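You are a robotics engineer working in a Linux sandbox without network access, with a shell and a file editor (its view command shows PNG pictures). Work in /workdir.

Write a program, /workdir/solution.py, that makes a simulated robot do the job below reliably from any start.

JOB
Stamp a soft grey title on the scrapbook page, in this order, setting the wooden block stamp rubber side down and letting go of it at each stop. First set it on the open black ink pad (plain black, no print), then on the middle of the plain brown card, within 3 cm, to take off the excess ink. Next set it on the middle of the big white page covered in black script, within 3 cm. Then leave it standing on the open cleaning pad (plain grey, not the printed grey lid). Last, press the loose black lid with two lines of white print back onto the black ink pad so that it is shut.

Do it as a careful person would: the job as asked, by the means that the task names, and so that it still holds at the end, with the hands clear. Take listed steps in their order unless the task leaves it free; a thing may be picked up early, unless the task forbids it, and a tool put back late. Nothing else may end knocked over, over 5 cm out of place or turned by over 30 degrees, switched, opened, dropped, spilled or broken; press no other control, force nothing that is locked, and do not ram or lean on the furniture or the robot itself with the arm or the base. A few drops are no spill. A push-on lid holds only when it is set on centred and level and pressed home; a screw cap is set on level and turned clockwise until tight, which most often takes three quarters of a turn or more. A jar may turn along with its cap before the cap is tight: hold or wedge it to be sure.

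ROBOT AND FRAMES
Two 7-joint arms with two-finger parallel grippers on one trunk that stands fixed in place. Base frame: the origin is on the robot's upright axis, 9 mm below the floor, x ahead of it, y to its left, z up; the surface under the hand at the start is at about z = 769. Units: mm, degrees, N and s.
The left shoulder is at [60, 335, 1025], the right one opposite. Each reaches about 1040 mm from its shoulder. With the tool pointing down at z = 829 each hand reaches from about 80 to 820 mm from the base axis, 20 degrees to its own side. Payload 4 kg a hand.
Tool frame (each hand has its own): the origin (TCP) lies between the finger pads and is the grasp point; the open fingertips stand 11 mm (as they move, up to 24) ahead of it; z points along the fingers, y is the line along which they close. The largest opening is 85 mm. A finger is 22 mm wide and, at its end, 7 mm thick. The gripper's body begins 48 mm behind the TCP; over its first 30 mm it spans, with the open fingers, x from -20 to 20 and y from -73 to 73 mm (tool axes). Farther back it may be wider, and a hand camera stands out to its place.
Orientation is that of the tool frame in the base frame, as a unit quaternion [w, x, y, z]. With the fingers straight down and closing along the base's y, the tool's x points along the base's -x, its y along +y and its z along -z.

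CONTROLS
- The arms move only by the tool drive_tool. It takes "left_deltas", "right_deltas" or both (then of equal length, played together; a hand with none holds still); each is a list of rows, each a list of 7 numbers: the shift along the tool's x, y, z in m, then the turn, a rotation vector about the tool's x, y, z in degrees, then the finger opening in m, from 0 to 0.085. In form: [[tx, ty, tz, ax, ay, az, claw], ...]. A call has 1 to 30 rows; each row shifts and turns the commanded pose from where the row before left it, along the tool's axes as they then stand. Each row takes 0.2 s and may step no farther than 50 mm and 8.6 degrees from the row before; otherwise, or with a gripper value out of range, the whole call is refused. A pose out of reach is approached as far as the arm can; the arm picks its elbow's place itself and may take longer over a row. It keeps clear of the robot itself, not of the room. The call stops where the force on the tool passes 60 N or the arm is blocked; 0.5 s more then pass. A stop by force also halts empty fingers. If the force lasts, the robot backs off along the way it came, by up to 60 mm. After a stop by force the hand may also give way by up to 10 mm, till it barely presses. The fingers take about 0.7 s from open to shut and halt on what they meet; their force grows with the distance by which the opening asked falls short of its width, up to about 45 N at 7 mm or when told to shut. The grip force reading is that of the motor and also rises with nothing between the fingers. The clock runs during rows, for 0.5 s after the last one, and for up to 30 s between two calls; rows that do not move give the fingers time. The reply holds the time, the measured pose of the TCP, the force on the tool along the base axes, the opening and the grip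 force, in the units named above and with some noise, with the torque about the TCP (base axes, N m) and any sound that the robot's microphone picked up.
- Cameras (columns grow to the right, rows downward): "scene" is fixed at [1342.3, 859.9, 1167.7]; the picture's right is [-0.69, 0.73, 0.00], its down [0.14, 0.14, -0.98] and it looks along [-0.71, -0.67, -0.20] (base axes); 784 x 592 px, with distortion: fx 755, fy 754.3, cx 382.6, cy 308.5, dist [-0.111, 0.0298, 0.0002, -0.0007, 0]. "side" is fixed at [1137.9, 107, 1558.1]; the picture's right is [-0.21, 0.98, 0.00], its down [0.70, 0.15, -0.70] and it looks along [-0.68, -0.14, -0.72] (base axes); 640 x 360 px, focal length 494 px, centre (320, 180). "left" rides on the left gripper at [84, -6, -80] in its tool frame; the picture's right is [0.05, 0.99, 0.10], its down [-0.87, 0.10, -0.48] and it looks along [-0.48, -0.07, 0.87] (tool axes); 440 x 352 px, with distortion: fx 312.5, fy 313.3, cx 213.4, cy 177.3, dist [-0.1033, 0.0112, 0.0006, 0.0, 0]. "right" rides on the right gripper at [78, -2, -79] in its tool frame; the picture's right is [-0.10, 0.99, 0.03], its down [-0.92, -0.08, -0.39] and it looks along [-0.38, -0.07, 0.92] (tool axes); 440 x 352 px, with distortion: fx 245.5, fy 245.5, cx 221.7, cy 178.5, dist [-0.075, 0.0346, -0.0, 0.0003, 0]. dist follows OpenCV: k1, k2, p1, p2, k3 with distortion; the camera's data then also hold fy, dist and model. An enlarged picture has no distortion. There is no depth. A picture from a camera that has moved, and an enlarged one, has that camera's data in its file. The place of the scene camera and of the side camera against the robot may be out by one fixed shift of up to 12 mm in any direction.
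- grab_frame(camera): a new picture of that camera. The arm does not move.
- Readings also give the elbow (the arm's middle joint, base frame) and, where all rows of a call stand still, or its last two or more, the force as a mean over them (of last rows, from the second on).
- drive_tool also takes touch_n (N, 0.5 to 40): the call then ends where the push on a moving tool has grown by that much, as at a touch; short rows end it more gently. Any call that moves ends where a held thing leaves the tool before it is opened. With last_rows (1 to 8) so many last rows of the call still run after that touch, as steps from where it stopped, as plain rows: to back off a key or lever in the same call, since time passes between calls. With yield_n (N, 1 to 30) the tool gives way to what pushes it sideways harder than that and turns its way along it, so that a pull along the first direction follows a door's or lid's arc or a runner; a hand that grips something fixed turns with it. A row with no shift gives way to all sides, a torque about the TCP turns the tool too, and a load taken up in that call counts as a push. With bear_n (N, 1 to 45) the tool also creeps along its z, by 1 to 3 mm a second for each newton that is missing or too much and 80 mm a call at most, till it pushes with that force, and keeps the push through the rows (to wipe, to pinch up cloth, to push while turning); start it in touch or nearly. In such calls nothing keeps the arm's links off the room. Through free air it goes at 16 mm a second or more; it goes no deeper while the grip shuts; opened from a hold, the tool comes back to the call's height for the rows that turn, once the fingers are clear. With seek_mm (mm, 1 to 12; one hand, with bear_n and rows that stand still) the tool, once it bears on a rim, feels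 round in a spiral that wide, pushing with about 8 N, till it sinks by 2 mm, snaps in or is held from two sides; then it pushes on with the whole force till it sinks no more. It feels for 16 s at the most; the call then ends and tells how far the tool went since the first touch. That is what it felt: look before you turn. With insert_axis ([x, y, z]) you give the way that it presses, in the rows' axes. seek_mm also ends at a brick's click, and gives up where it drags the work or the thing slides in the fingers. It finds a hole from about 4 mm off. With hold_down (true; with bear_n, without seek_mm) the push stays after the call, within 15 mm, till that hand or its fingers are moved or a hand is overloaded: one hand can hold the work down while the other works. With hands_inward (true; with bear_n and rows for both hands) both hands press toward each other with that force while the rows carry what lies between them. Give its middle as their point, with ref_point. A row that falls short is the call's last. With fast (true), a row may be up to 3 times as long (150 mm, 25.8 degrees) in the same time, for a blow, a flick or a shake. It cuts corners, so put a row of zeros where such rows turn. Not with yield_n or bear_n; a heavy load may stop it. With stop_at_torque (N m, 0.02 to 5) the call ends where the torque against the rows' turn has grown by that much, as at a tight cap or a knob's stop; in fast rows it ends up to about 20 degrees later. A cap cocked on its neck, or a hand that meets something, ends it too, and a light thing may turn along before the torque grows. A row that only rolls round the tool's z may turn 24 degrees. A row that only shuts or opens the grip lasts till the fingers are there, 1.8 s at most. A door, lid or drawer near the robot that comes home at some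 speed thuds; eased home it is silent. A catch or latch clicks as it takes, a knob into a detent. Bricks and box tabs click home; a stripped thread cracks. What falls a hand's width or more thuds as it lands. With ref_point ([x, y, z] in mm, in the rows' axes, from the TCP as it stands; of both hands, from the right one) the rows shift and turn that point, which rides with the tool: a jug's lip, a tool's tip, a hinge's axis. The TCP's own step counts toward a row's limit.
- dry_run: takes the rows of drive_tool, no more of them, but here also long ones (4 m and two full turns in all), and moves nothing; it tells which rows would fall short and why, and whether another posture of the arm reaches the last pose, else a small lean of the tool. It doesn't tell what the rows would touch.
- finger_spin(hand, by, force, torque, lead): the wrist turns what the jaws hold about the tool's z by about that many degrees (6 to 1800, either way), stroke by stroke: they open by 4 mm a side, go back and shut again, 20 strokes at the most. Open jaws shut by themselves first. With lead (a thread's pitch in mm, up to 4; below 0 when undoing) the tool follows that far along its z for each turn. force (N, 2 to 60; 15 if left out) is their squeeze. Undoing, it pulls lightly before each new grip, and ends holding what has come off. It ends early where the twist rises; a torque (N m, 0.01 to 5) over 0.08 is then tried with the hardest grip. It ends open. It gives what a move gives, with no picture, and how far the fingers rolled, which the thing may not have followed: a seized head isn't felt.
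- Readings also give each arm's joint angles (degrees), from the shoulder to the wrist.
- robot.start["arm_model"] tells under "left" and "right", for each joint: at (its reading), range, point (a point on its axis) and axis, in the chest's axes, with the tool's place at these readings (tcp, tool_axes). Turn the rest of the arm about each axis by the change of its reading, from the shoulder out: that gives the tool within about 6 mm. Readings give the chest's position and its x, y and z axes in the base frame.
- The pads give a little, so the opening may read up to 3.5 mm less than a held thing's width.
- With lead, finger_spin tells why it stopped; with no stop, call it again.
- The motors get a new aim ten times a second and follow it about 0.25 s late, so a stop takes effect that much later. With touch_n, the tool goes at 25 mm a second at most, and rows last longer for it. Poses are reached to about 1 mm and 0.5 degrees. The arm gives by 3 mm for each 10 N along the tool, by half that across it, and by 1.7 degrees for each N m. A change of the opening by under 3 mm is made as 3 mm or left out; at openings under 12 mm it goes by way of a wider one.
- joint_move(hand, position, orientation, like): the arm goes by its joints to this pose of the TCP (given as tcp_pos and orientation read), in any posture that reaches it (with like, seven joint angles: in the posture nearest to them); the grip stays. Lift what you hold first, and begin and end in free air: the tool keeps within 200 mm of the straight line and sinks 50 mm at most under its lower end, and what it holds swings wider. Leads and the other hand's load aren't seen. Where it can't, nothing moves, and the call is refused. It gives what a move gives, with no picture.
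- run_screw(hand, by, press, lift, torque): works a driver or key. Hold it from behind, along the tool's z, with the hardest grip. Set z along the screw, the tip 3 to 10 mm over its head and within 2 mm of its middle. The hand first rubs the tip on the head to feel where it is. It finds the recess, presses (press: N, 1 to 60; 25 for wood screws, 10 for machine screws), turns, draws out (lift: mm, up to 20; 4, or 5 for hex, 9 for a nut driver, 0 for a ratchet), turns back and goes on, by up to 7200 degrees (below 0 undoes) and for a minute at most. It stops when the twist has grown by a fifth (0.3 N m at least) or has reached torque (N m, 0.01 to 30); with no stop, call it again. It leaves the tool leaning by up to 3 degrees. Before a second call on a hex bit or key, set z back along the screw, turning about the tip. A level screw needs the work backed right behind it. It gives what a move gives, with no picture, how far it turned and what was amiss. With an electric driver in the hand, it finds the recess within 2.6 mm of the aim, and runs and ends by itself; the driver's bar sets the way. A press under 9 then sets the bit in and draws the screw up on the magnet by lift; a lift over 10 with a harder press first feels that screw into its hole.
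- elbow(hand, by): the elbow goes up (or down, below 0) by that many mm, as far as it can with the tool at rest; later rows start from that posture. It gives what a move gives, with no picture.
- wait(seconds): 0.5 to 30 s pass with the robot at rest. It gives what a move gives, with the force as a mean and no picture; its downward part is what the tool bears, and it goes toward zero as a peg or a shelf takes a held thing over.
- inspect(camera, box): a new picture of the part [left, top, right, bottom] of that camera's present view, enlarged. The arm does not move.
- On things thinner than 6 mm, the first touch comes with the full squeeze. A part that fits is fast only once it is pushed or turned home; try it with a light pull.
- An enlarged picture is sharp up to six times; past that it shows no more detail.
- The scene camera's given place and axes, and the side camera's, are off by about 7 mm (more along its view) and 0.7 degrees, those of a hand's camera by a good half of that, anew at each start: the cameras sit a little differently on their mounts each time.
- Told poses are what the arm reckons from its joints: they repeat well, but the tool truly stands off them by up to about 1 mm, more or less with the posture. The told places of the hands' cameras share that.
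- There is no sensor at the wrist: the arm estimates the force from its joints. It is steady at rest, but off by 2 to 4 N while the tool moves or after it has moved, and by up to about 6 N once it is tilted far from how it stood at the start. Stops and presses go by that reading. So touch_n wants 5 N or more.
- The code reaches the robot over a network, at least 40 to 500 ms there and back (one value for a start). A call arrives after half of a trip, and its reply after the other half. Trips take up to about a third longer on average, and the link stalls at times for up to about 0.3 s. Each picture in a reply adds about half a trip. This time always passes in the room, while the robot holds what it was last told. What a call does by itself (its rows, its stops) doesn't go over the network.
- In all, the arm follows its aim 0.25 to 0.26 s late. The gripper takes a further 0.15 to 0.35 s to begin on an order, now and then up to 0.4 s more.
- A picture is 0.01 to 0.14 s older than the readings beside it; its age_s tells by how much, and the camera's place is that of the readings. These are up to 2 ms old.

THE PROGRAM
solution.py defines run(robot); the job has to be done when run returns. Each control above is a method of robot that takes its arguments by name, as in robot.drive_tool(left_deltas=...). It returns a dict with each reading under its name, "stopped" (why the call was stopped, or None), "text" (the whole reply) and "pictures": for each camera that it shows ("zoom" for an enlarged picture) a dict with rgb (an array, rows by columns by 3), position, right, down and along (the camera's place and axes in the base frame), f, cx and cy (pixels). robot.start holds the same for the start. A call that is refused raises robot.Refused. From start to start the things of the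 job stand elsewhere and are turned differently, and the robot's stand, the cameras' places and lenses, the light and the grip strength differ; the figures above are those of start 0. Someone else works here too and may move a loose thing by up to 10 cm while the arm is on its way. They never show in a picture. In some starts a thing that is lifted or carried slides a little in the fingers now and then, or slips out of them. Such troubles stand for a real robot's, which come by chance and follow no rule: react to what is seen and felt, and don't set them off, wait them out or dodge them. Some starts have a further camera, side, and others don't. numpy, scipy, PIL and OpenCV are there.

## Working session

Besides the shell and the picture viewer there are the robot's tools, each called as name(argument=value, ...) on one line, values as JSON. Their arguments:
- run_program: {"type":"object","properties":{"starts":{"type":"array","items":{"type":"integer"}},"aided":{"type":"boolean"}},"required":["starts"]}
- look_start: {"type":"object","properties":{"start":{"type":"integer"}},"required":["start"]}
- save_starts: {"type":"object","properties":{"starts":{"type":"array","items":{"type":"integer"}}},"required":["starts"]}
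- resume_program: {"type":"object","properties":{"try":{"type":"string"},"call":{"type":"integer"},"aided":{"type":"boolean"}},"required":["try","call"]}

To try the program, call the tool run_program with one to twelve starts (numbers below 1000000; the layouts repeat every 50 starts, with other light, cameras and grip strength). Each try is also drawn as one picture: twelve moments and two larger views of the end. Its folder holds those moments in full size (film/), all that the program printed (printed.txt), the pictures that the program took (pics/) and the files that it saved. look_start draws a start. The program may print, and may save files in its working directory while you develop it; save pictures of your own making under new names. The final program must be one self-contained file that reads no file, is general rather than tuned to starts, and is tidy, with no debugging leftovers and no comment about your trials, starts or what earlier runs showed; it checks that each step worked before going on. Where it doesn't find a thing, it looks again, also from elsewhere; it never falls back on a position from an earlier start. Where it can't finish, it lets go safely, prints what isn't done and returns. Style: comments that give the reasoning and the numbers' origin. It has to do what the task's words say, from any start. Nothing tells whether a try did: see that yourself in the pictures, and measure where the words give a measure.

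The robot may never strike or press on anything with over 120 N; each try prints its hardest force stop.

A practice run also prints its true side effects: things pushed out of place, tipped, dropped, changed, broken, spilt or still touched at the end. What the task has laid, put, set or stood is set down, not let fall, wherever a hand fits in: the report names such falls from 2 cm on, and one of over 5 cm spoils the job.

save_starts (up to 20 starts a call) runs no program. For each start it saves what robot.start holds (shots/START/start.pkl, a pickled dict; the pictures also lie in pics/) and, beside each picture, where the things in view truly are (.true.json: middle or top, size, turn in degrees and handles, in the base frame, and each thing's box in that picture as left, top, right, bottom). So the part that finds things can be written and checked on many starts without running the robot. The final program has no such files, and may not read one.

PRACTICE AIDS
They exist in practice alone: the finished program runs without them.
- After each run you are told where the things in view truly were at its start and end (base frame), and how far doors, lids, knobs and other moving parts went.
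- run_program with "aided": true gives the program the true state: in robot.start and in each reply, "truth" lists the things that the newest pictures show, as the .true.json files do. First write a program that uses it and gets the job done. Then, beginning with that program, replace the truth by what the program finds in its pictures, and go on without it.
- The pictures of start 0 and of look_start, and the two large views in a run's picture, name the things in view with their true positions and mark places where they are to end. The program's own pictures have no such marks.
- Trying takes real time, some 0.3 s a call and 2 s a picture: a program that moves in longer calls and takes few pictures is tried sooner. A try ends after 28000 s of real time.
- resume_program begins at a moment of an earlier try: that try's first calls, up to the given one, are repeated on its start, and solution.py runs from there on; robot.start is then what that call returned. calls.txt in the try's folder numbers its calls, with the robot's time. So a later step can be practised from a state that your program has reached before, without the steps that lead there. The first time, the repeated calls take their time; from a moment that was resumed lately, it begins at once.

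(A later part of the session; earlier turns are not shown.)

```bash
cd /workdir; d=$(ls -d runs/* | tail -1); grep '##\|Error\|Refused' $d/log.txt | cut -c1-260
```

```text
## 0 0 touch [1. 0. 8.] 2 1.0 pad [716. -98.] z -8.3 F 0.2
##      seek [0. 0. 7.] 0 -1.0 pad [717. -94.] z -10.0 F 8.9 None {'the right tool went since the first touch': [-0.7, 3.7, -0.1]}
## 1 0 touch [ 0.  1. 10.] 0 0.0 pad [715. -95.] z -6.6 F 0.6
##      spiral [ 1. -1. 10.] 0 0.0 pad [715. -95.] z -6.3 F 0.8 None
##      spiral [-1.  1.  9.] 0 0.0 pad [715. -95.] z -7.6 F -0.6 None
## 0 1 touch [ 2.  0. 10.] 0 0.0 pad [715. -94.] z -6.7 F 1.8
##      seek [ 2.  1. 10.] 0 0.0 pad [712. -95.] z -6.9 F 8.9 None {'the right tool went since the first touch': [-2.8, -0.2, -0.3]}
## 1 1 touch [ 1.  1. 10.] 0 0.0 pad [710. -94.] z -6.9 F 2.5
##      spiral [ 3. -1. 10.] 0 0.0 pad [710. -94.] z -6.7 F 0.3 None
##      spiral [ 4.  3. 10.] 0 1.0 pad [707. -96.] z -6.7 F -0.3 None
## 0 1.5 touch [ 0. -2. 10.] 0 0.0 pad [708. -95.] z -6.8 F 2.1
##      seek [0. 0. 7.] 0 0.0 pad [708. -98.] z -11.0 F 7.5 None {'the right tool went since the first touch': [-0.4, -1.9, -4.0]}
## 1 1.5 touch [ 1. -1. 10.] 0 0.0 pad [ 705. -100.] z -7.3 F 1.5
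##      spiral [ 3. -2. 10.] 0 0.0 pad [ 705. -100.] z -7.3 F -0.2 None
##      spiral [ 1.  0. 10.] 0 0.0 pad [ 705. -100.] z -7.1 F 0.6 None
## 0 2.5 touch [-1. -2. 10.] 0 0.0 pad [ 705. -100.] z -7.3 F 2.4
##      seek [-2. -3.  9.] 1 0.0 pad [ 704. -101.] z -8.7 F 9.4 None {'the right tool went since the first touch': [-1.8, -2.4, -1.0]}
## 1 2.5 touch [-1. -2. 10.] 1 0.0 pad [ 702. -100.] z -7.8 F 1.0
##      spiral [ 1. -5. 10.] 1 -1.0 pad [701. -99.] z -7.5 F 0.4 None
##      spiral [ 2. -3. 11.] 0 0.0 pad [ 699. -100.] z -7.2 F -0.6 None
## 0 0 touch [ 1.  0. 10.] 0 0.0 pad [ 699. -100.] z -7.8 F 0.5
##      seek [0. 0. 7.] 0 -1.0 pad [ 700. -104.] z -11.6 F 7.0 None {'the right tool went since the first touch': [0.4, -4.3, -3.8]}
## 1 0 touch [0. 0. 7.] 1 0.0 pad [ 698. -105.] z -11.5 F 2.3
##      spiral [0. 0. 7.] 1 0.0 pad [ 699. -106.] z -10.9 F -0.6 None
##      spiral [0. 1. 7.] 1 0.0 pad [ 698. -105.] z -11.3 F 0.6 None
## 0 1 touch [0. 0. 8.] 2 0.0 pad [ 699. -105.] z -9.8 F 0.5
##      seek [0. 0. 7.] 0 0.0 pad [ 697. -105.] z -11.8 F 8.4 None {'the right tool went since the first touch': [-2.6, 0.0, -0.2]}
## 1 1 touch [0. 0. 7.] 0 0.0 pad [ 694. -104.] z -12.1 F 0.9
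##      spiral [0. 0. 7.] 0 0.0 pad [ 695. -106.] z -11.8 F -1.3 None
##      spiral [0. 0. 7.] 0 0.0 pad [ 694. -105.] z -11.9 F -0.7 None
## 0 1.5 touch [ 1. -2. 10.] 0 0.0 pad [ 694. -104.] z -8.6 F 1.0
##      seek [0. 0. 7.] 0 0.0 pad [ 698. -103.] z -12.4 F 7.3 None {'the right tool went since the first touch': [1.9, 2.6, -2.5]}
## 1 1.5 touch [ 2.  0. 10.] 1 0.0 pad [ 696. -105.] z -8.8 F 1.2
##      spiral [0. 1. 9.] 0 0.0 pad [ 698. -107.] z -8.4 F 1.0 None
##      spiral [0. 1. 8.] 0 0.0 pad [ 697. -105.] z -9.0 F 1.9 None
## 0 2.5 touch [-1. -2. 10.] 0 0.0 pad [ 698. -104.] z -7.4 F 0.6
##      seek [-2. -3.  9.] 1 0.0 pad [ 696. -103.] z -8.2 F 10.8 None {'the right tool went since the first touch': [-3.0, 0.2, -0.6]}
## 1 2.5 touch [ 3.  2. 10.] 0 0.0 pad [ 694. -102.] z -7.7 F 3.2
##      spiral [ 3.  0. 10.] 0 0.0 pad [ 694. -102.] z -7.1 F -0.4 None
##      spiral [ 2.  2. 10.] 0 0.0 pad [ 694. -102.] z -7.2 F -0.7 None
```

```bash
cd /workdir && ls && cat exp2.py
```

```text
exp2.py
exp_base.py
lay.py
mont.py
pics
runs
shots
solution.py
start0
tile.py
import numpy as np, pickle, time, cv2
from scipy.spatial.transform import Rotation as Rot
LOG=[];REC=[]
def log(*a): LOG.append(' '.join(str(x) for x in a))
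def frame(yaw,lean):
    return Rot.from_euler('ZY',[yaw,-lean],degrees=True).as_matrix()@np.diag([1,-1,-1.])
def wrap(a,p=360): return (a+p/2)%p-p/2
def tip(w): return 10.5+np.sqrt(57.15**2-(w/2-5)**2)-43.1
T={}
N=dict(stamp='road trip stamp',pad='black ink pad',lid='black ink pad lid',card='kraft card',page='script scrapbook page',clean='stamp cleaning pad')
def truth(r):
    t=r.get('truth'); t=t['things'] if isinstance(t,dict) else t
    for x in t or []:
        o=T.get(x['name'])
        if o and 'pennant' not in x['name'] and (np.linalg.norm(np.subtract(o['centre'],x['centre']))>2.5 or abs(o.get('tilt',0)-x.get('tilt',0))>2): log('      MOVED',x['name'],o['centre'],o.get('yaw'),'->',x['centre'],x.get('yaw'),x.get('tilt'))
        T[x['name']]=x
def C(n): return np.array(T[N[n]]['centre'])
class Hand:
    def __init__(s,robot,name,st):
        s.robot,s.name,s.st=robot,name,st
        s.side=1 if name=='left' else -1
        s.yaw=-180*s.side; s.lean=0; s.w=85
        s.sh=np.array([60,335*s.side,1025.])
        c=st['pictures'][name]; s.cp=s.R.T@(c['position']-s.p); s.ca=s.R.T@c['along']
    def get(s,k): return s.st[s.name+'_'+k]
    @property
    def p(s): return np.array(s.get('tcp_pos'))
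    @property
    def R(s):
        w,x,y,z=s.get('orientation'); return Rot.from_quat([x,y,z,w]).as_matrix()
    def out(s,p): return np.degrees(np.arctan2(p[1]-s.sh[1],p[0]-s.sh[0]))
    def strain(s,p,yaw,lean):
        d=np.linalg.norm(p-309.5*frame(yaw,lean)[:,2]-s.sh); a=abs(yaw-s.out(p))
        if d>728 or d<275 or a>110: return np.inf
        return (max(0,d-680)/15)**2+(max(0,340-d)/30)**2+(a/70)**4
    def rows(s,p,yaw,lean,w,step,ease):
        p0,R0=s.p,s.R
        n=int(np.ceil(max(np.linalg.norm(p-p0)/step,np.hypot(yaw-s.yaw,lean-s.lean)/5.2,1)))
        rows=[];pp,Rp=p0,R0
        for i in range(1,n+1):
            t=i/n
            if ease: t=t*t*(3-2*t)
            q=p0+(p-p0)*t; R=frame(s.yaw+(yaw-s.yaw)*t,s.lean+(lean-s.lean)*t)
            rows.append([*(Rp.T@(q-pp)/1000),*Rot.from_matrix(Rp.T@R).as_rotvec(degrees=True),w/1000]); pp,Rp=q,R
        return [[float(v) for v in r] for r in rows]
    def go(s,p=None,yaw=None,lean=None,w=None,step=30,**kw):
        p=s.p if p is None else np.array(p,float); yaw=s.yaw if yaw is None else yaw; lean=s.lean if lean is None else lean; w=s.w if w is None else w
        rows=s.rows(p,yaw,lean,w,step,not kw)
        for i in range(0,len(rows),30):
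            r=s.robot.drive_tool(**{s.name+'_deltas':rows[i:i+30]},**kw); s.st.update(r)
            if r['stopped']: break
        s.yaw,s.lean,s.w=yaw,lean,w
        if r['stopped']:
            R=s.R; s.yaw=np.degrees(np.arctan2(R[0,1],-R[1,1])); s.lean=np.degrees(np.arctan2(R[2,0],-R[2,2]))
        extra={k:v for k,v in r.items() if not k.startswith(('left_','right_','left joints','right joints','chest','text','pictures','truth','time','stopped'))}
        log(r.get('time'),s.name,np.round(p),round(yaw),round(lean),'err',np.round(s.p-p,1),'F',s.get('force'),'w',s.get('width'),s.get('grasp_force'),'q',np.round(s.get('joint angles')).astype(int),(r['stopped'] or '')[:75],extra or '')
        truth(r)
        return r
    def shot(s,tag):
        s.robot.wait(seconds=0.5)
        r=s.robot.grab_frame(camera=s.name); truth(r); c=s.c=r['pictures'][s.name]
        REC.append(dict(tag=tag,hand=s.name,pic=c,w=s.get('width'),p=s.p,R=s.R,T=dict(T)))
    def zoom(s,tag,P,size):
        c=s.c
        d=np.array(P)-c['position']; z=d@c['along']; u=c['cx']+c['f']*(d@c['right'])/z; v=c['cy']+c['f']*(d@c['down'])/z; h=c['f']*size/z/2
        r=s.robot.inspect(camera=s.name,box=[int(max(0,u-h*1.25)),int(max(0,v-h)),int(min(440,u+h*1.25)),int(min(352,v+h))])
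        REC.append(dict(tag=tag,hand=s.name,pic=r['pictures']['zoom'],w=s.get('width'),p=s.p,R=s.R,T=dict(T)))
    def viewpose(s,P,yaw,lean,z):
        R=frame(yaw,lean); a=R@s.ca; c=R@s.cp
        return P-a*(P[2]-z-c[2])/a[2]-c
def grip_tcp(c,zb,yaw,lean,w,clear,depth):
    R=frame(yaw,lean); l=np.radians(lean)
    p=np.array([c[0],c[1],0.])-R[:,2]*(tip(w)-depth); p[2]=zb+clear+tip(w)*np.cos(l)+10*abs(np.sin(l)); return p
def plan(H,c,yaw,size,zb,c2,yaws,zb2,clear,depth,pref):
    best=(np.inf,)
    for h in H:
        for k in range(4):
            y1=wrap(yaw+90*k); w=size[1-k%2]
            for lean in range(10,62,3):
                a=h.strain(grip_tcp(c,zb+30,y1,lean,w,clear,depth),y1,lean)+((lean-18)/18)**2+pref[k%2]+(0 if h.active else 1)
                if a>best[0]: continue
                for y in yaws:
                    y2=wrap(y+90*k); b=a+h.strain(grip_tcp(c2,zb2+30,y2,lean,w,clear,depth),y2,lean)+((y2-y1)/150)**2
                    if b<best[0]: best=(b,h,y1,y2,lean,w)
    return best
def job(robot):
    st=dict(robot.start); truth(st)
    H=[Hand(robot,'left',st),Hand(robot,'right',st)]
    z0=T['kraft card']['top_z']
    def park(h):
        h.go(h.p+[0,0,max(0,z0+130-h.p[2])]-(h.p-h.sh)*[.03,.03,0]); h.go([420,430*h.side,1020],0,15,85); h.active=False
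    def vp(h,P,dy,lean,hgt):
        o=[(h.viewpose(P,h.out(P)+dy*k,l,z0+hgt),h.out(P)+dy*k,l,((l-lean)/10)**2+(dy*(1-k)/15)**2) for k in np.linspace(0,1,8) for l in range(10,61,5)]
        return min(o,key=lambda a:a[3]+h.strain(*a[:3]))[:3]
    for h in H: h.go([420,430*h.side,1020],0,15,85)
    for h in H:
        for x,y,l in ((500,470,25),(760,470,32),(760,150,32),(500,150,25)):
            h.go([x,y*h.side,1060],0,l); h.shot('survey')
        c=C('page'); d=h.sh-c; d[2]=0; n=np.linalg.norm(d); P=c+d/n*np.clip(n-550,0,110)
        for dy,lean,hg in ((0,25,200),(-70,15,90),(0,50,100),(0,10,80),(70,15,90)):
            h.go(*vp(h,P,dy,lean,hg)); h.shot('calib')
        park(h)
    def use(h):
        for o in H:
            if o is not h and o.active: park(o)
        h.active=True
    for tgt,hz in (('pad',12),('card',0),('page',0),('clean',12)):
      for attempt in range(3):
        s=T[N['stamp']]; zb=s['foot_top_z'][0]
        if s['tilt']>20: log('TOPPLED'); break
        yaws=[T[N[tgt]]['yaw']+a+b for a in (0,180) for b in (0,-30,30,60,-60,90)] if hz else range(0,360,15)
        b=plan(H,C('stamp'),s['yaw'],(44,24),zb,C(tgt),yaws,z0+hz,6,9,(0,2)); log('PLAN',tgt,b[0],b[1].name,b[2:])
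        _,h,y1,y2,lean,w=b; use(h)
        h.go(h.viewpose(C('stamp'),y1,lean,z0+95),y1,lean,85); h.shot('pre stamp'); h.zoom('prez stamp',C('stamp'),80)
        y1+=wrap(T[N['stamp']]['yaw']-s['yaw'],180)
        g=grip_tcp(C('stamp'),zb,y1,lean,w,6,9)
        h.go(g+[0,0,35],y1,w=w+22); h.go(g,step=5,touch_n=8); h.go(w=w+8); h.go(h.p+[0,0,3],w=w-8,step=.4,touch_n=30)
        h.go(g+[0,0,z0+32-zb],step=10)
        zc=h.p[2]
        if h.get('width')>w-4: h.go(h.viewpose(C(tgt),y2,lean,zc)-frame(y2,0)[:,0]*18,y2,step=20)
        h.shot('held '+tgt)
        g=grip_tcp(C(tgt),z0+hz,y2,lean,w,6,9)
        if h.get('width')>w-4: h.go([g[0],g[1],zc],step=20)
        if h.get('width')>w-4: h.go(g+[0,0,8],step=5,touch_n=6)
        if h.get('width')>w-4: h.go(g+[0,0,2.5],step=1.2,touch_n=6)
        ok=h.get('width')>w-4
        h.go(w=w+22); h.go(h.p+[0,0,40],step=10)
        if ok: break
        log('LOST'); h.go(h.viewpose(C('stamp'),h.yaw,lean,z0+95),w=85); h.shot('lost stamp'); h.zoom('lostz stamp',C('stamp'),80)
    h.go(h.viewpose(C('stamp'),h.yaw,lean,z0+95),w=85); h.shot('pre stamp'); h.zoom('prez stamp',C('stamp'),80)
    if N['lid'] not in T:
        P=C('page')+(C('page')-C('card'))*1.1+[110*np.sign(C('page')[1]-C('card')[1]),0,0]; h.go(*vp(h,P,0,25,100)); h.shot('search')
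    for attempt in range(3):
        s=T[N['lid']]
        b=plan(H,C('lid'),s['yaw'],(79,55),z0-10,C('pad'),[T[N['pad']]['yaw']+a for a in (0,180)],z0,1,3,(0,0))
        if len(b)==1: log('NO LID PLAN',s,T[N['pad']]); return
        log('PLAN lid',b[0],b[1].name,b[2:]); _,h,y1,y2,lean,w=b; use(h)
        h.go(h.viewpose(C('lid'),y1,lean,z0+85),y1,lean,85); h.shot('pre lid'); h.zoom('prez lid',C('lid'),100)
        y1+=wrap(T[N['lid']]['yaw']-s['yaw'],180)
        off=frame(y1,0)[:,0]*6*np.sin(np.radians(lean))*2
        g=grip_tcp(C('lid'),z0,y1,lean,w,0,3)+off; wo=min(85,w+14)
        h.go(g+[0,0,18],y1,w=wo); h.go(g+[0,0,12]); h.go(g+[0,0,-12],step=1.2,touch_n=6)
        h.go(h.p+[0,0,3+(tip(w)-tip(wo))*np.cos(np.radians(lean))]); h.go(w=w-7); g0=h.p; rel=g0-C('lid')
        h.go(g0+[0,0,30],step=10); zc=h.p[2]
        if h.get('width')>w-4: h.go(h.viewpose(C('pad'),y2,lean,zc)-frame(y2,0)[:,0]*(35 if w>70 else 55),y2,step=20)
        h.shot('lidheld pad'); h.zoom('heldz lid',C('lid'),85)
        g=C('pad')+Rot.from_euler('z',y2-y1,degrees=True).apply(rel); g[2]=g0[2]+8
        rng=np.random.default_rng(int(C('page')[0])); an=rng.uniform(0,6.28); mg=rng.uniform(1,3); g[:2]+=mg*np.array([np.cos(an),np.sin(an)]); log('OFFSET',np.round(frame(y2,0).T@[mg*np.cos(an),mg*np.sin(an),0],1))
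        if h.get('width')>w-4: h.go(g+[0,0,14],y2+wrap(T[N['pad']]['yaw']-T[N['lid']]['yaw'],180),step=15); h.go(g+[0,0,10]); h.shot('lidover pad');h.zoom('heldz lid',C('lid'),85)
        if h.get('width')>w-4: h.go(g+[0,0,-8],step=1,touch_n=6)
        log('SEAT dz',h.p[2]-g0[2],T[N['lid']],T[N['pad']])
        ok=h.get('width')>w-4
        h.go(w=wo); h.go(h.p+[0,0,40],step=10)
        h.go(h.viewpose(C('lid'),h.yaw,lean,z0+85),w=85); h.shot('on lid'); h.zoom('onz lid',C('lid'),100)
        if ok: break
        log('LOST')
    c=C('pad'); yaw=h.out(c)
    for lean in range(0,50,3):
        g=grip_tcp(c,z0+16,yaw,lean,20,0,0)+frame(yaw,0)[:,0]*(9 if lean>0 else 0)
        if h.strain(g,yaw,lean)<1: break
    h.go(g+[0,0,35],yaw,lean,0); h.go(g+[0,0,8]); h.go(g+[0,0,-8],step=1,touch_n=6)
    for i in range(6):
        r=h.go(h.p+[0,0,-4],step=1)
        if r.get('heard') or r['stopped']: break
    h.go(h.p+[0,0,60],step=10); log('END',T[N['lid']],T[N['pad']])
def run(robot):
    try: job(robot)
    except Exception as e:
        import traceback; log(traceback.format_exc())
    open('log.txt','w').write('\n'.join(LOG)+'\n'); pickle.dump(REC,open('rec.pkl','wb'))
```

```bash
cd /workdir && ls runs && cat tile.py mont.py && nproc && free -g && python3 -c "import cv2,scipy,numpy;print(cv2.__version__,scipy.__version__,numpy.__version__)"
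```

```text
003_start0
004_start0
005_start0
006_start1
006_start14
006_start17
006_start26
007_start14
008_start14
009_start1
009_start10
009_start13
009_start17
009_start19
009_start2
009_start21
009_start26
009_start28
009_start33
010_start13
import sys
from PIL import Image
out=sys.argv[1]; nc=int(sys.argv[2]); ims=[Image.open(f).convert('RGB') for f in sys.argv[3:]]
w=max(i.width for i in ims);h=max(i.height for i in ims)
W=Image.new('RGB',(w*nc,h*((len(ims)+nc-1)//nc)))
for k,i in enumerate(ims): W.paste(i,(w*(k%nc),h*(k//nc)))
W.save(out)
import sys
from PIL import Image
ss=[int(a) for a in sys.argv[2:]]
W=Image.new('RGB',(2000,360*len(ss)))
for i,s in enumerate(ss):
    W.paste(Image.open(f'shots/{s}/pics/000_right.png'),(0,360*i));W.paste(Image.open(f'shots/{s}/pics/000_left.png'),(440,360*i));W.paste(Image.open(f'shots/{s}/pics/000_side.png'),(880,360*i));W.paste(Image.open(f'shots/{s}/pics/000_scene.png').resize((480,360)),(1520,360*i))
W.save(sys.argv[1])
2
               total        used        free      shared  buff/cache   available
Mem:               3           0           3           0           0           3
Swap:              0           0           0
4.12.0 1.16.1 2.3.5
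```

```bash
cd /workdir && cat > show.py <<'E'
import sys,pickle,numpy as np,cv2
def load(d): return pickle.load(open(f'runs/{d}/rec.pkl','rb'))
def tile(ims,nc,out):
    h=max(i.shape[0] for i in ims);w=max(i.shape[1] for i in ims)
    W=np.zeros((h*((len(ims)+nc-1)//nc),w*nc,3),np.uint8)
    for k,i in enumerate(ims):
        if i.ndim==2: i=np.dstack([i]*3)
        W[h*(k//nc):h*(k//nc)+i.shape[0],w*(k%nc):w*(k%nc)+i.shape[1]]=np.clip(i,0,255)
    cv2.imwrite(out,W[...,::-1])
def lab(im,t):
    im=np.ascontiguousarray(np.clip(im,0,255).astype(np.uint8)); cv2.putText(im,str(t),(3,14),0,.45,(255,0,0),1); return im
if __name__=='__main__':
    R=load(sys.argv[1]); tags=sys.argv[2:]
    tile([lab(r['pic']['rgb'],f"{i} {r['tag']} {r['hand']}") for i,r in enumerate(R) if any(r['tag'].startswith(t) for t in tags)],4,'o.png')
E
python3 show.py 009_start1 survey; python3 -c "
import pickle
R=pickle.load(open('runs/009_start1/rec.pkl','rb'))
print({k:v for k,v in R[0]['pic'].items() if k!='rgb'})
print(R[-1]['T']['black ink pad lid']); print([r['tag'] for r in R])
print({k:v for k,v in R[-1]['pic'].items() if k!='rgb'})
"
```

```text
{'position': array([ 540.7,  474.7, 1171.1]), 'right': array([ 0.1065, -0.9922,  0.0655]), 'down': array([-0.9942, -0.1073, -0.0095]), 'along': array([ 0.0164, -0.064 , -0.9978]), 'f': 293.2, 'cx': 219.3, 'cy': 176.6, 'fy': 293.8, 'dist': array([-0.1007,  0.042 ,  0.0008, -0.0006,  0.    ]), 'model': 'radial', 'age_s': 0.124}
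{'name': 'black ink pad lid', 'centre': [731.0, -28.0, 778.0], 'size': [79.0, 55.0, 8.0], 'yaw': -121.0, 'tilt': 0, 'foot_top_z': [774.0, 782.0]}
['survey', 'survey', 'survey', 'survey', 'calib', 'calib', 'calib', 'calib', 'calib', 'survey', 'survey', 'survey', 'survey', 'calib', 'calib', 'calib', 'calib', 'calib', 'pre stamp', 'prez stamp', 'held pad', 'pre stamp', 'prez stamp', 'held card', 'pre stamp', 'prez stamp', 'held page', 'pre stamp', 'prez stamp', 'held clean', 'pre stamp', 'prez stamp', 'pre lid', 'prez lid', 'lidheld pad', 'heldz lid', 'lidover pad', 'heldz lid', 'on lid', 'onz lid']
{'position': array([700.6, -22.3, 958.3]), 'right': array([-0.53  , -0.8461, -0.0569]), 'down': array([-0.8324,  0.5318, -0.1561]), 'along': array([ 0.1624, -0.0353, -0.9861]), 'f': 630.4, 'cx': 226.0, 'cy': 176.3, 'age_s': 0.109}
```

View /workdir/o.png

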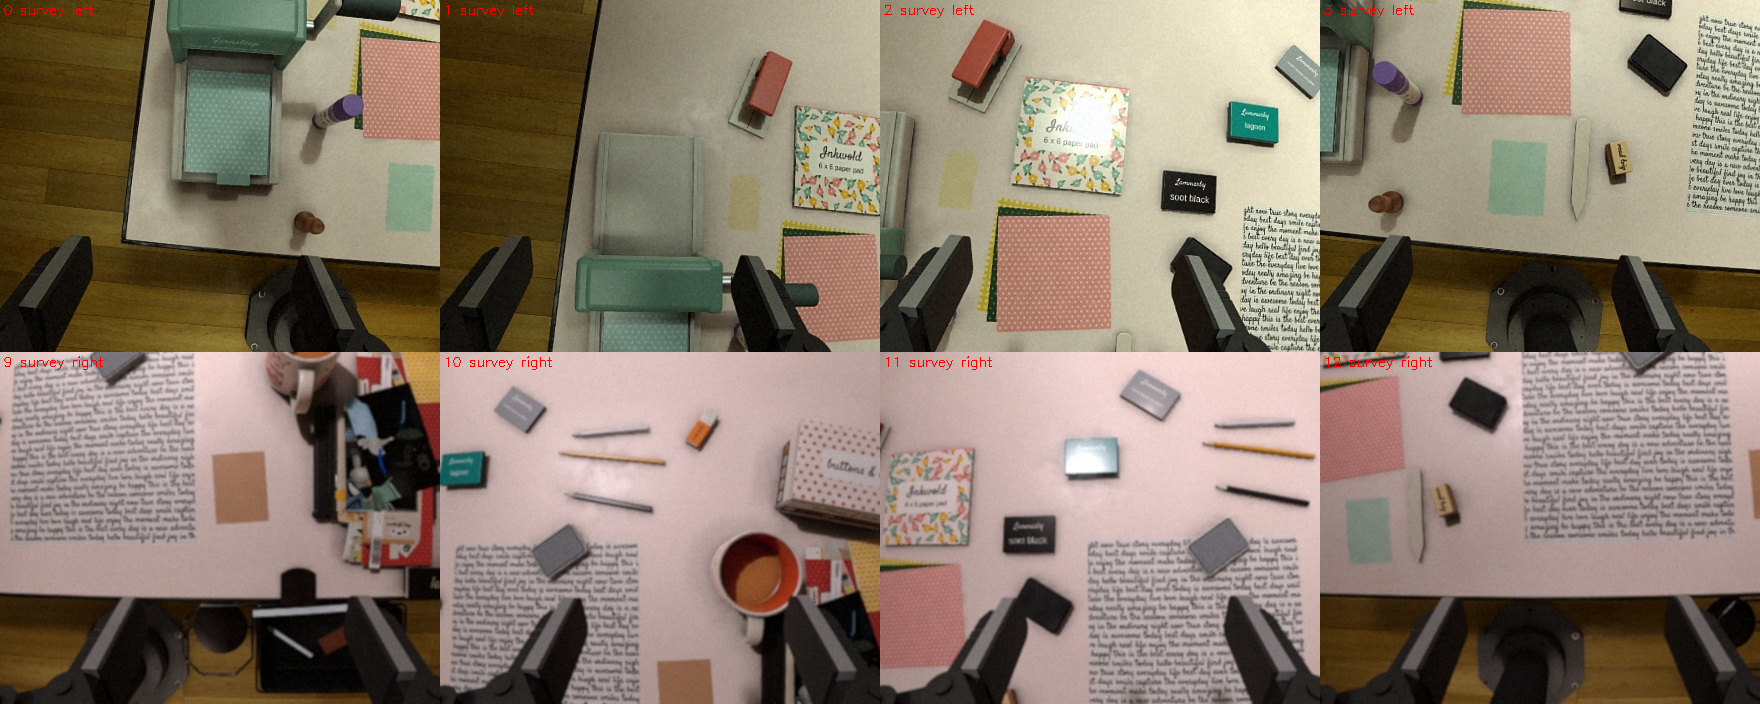

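```bash
cd /workdir && python3 show.py 009_start1 "pre lid" "prez lid" lid heldz on "held pad" "held clean" "held card" "held page"
```

```text
(no output)
```

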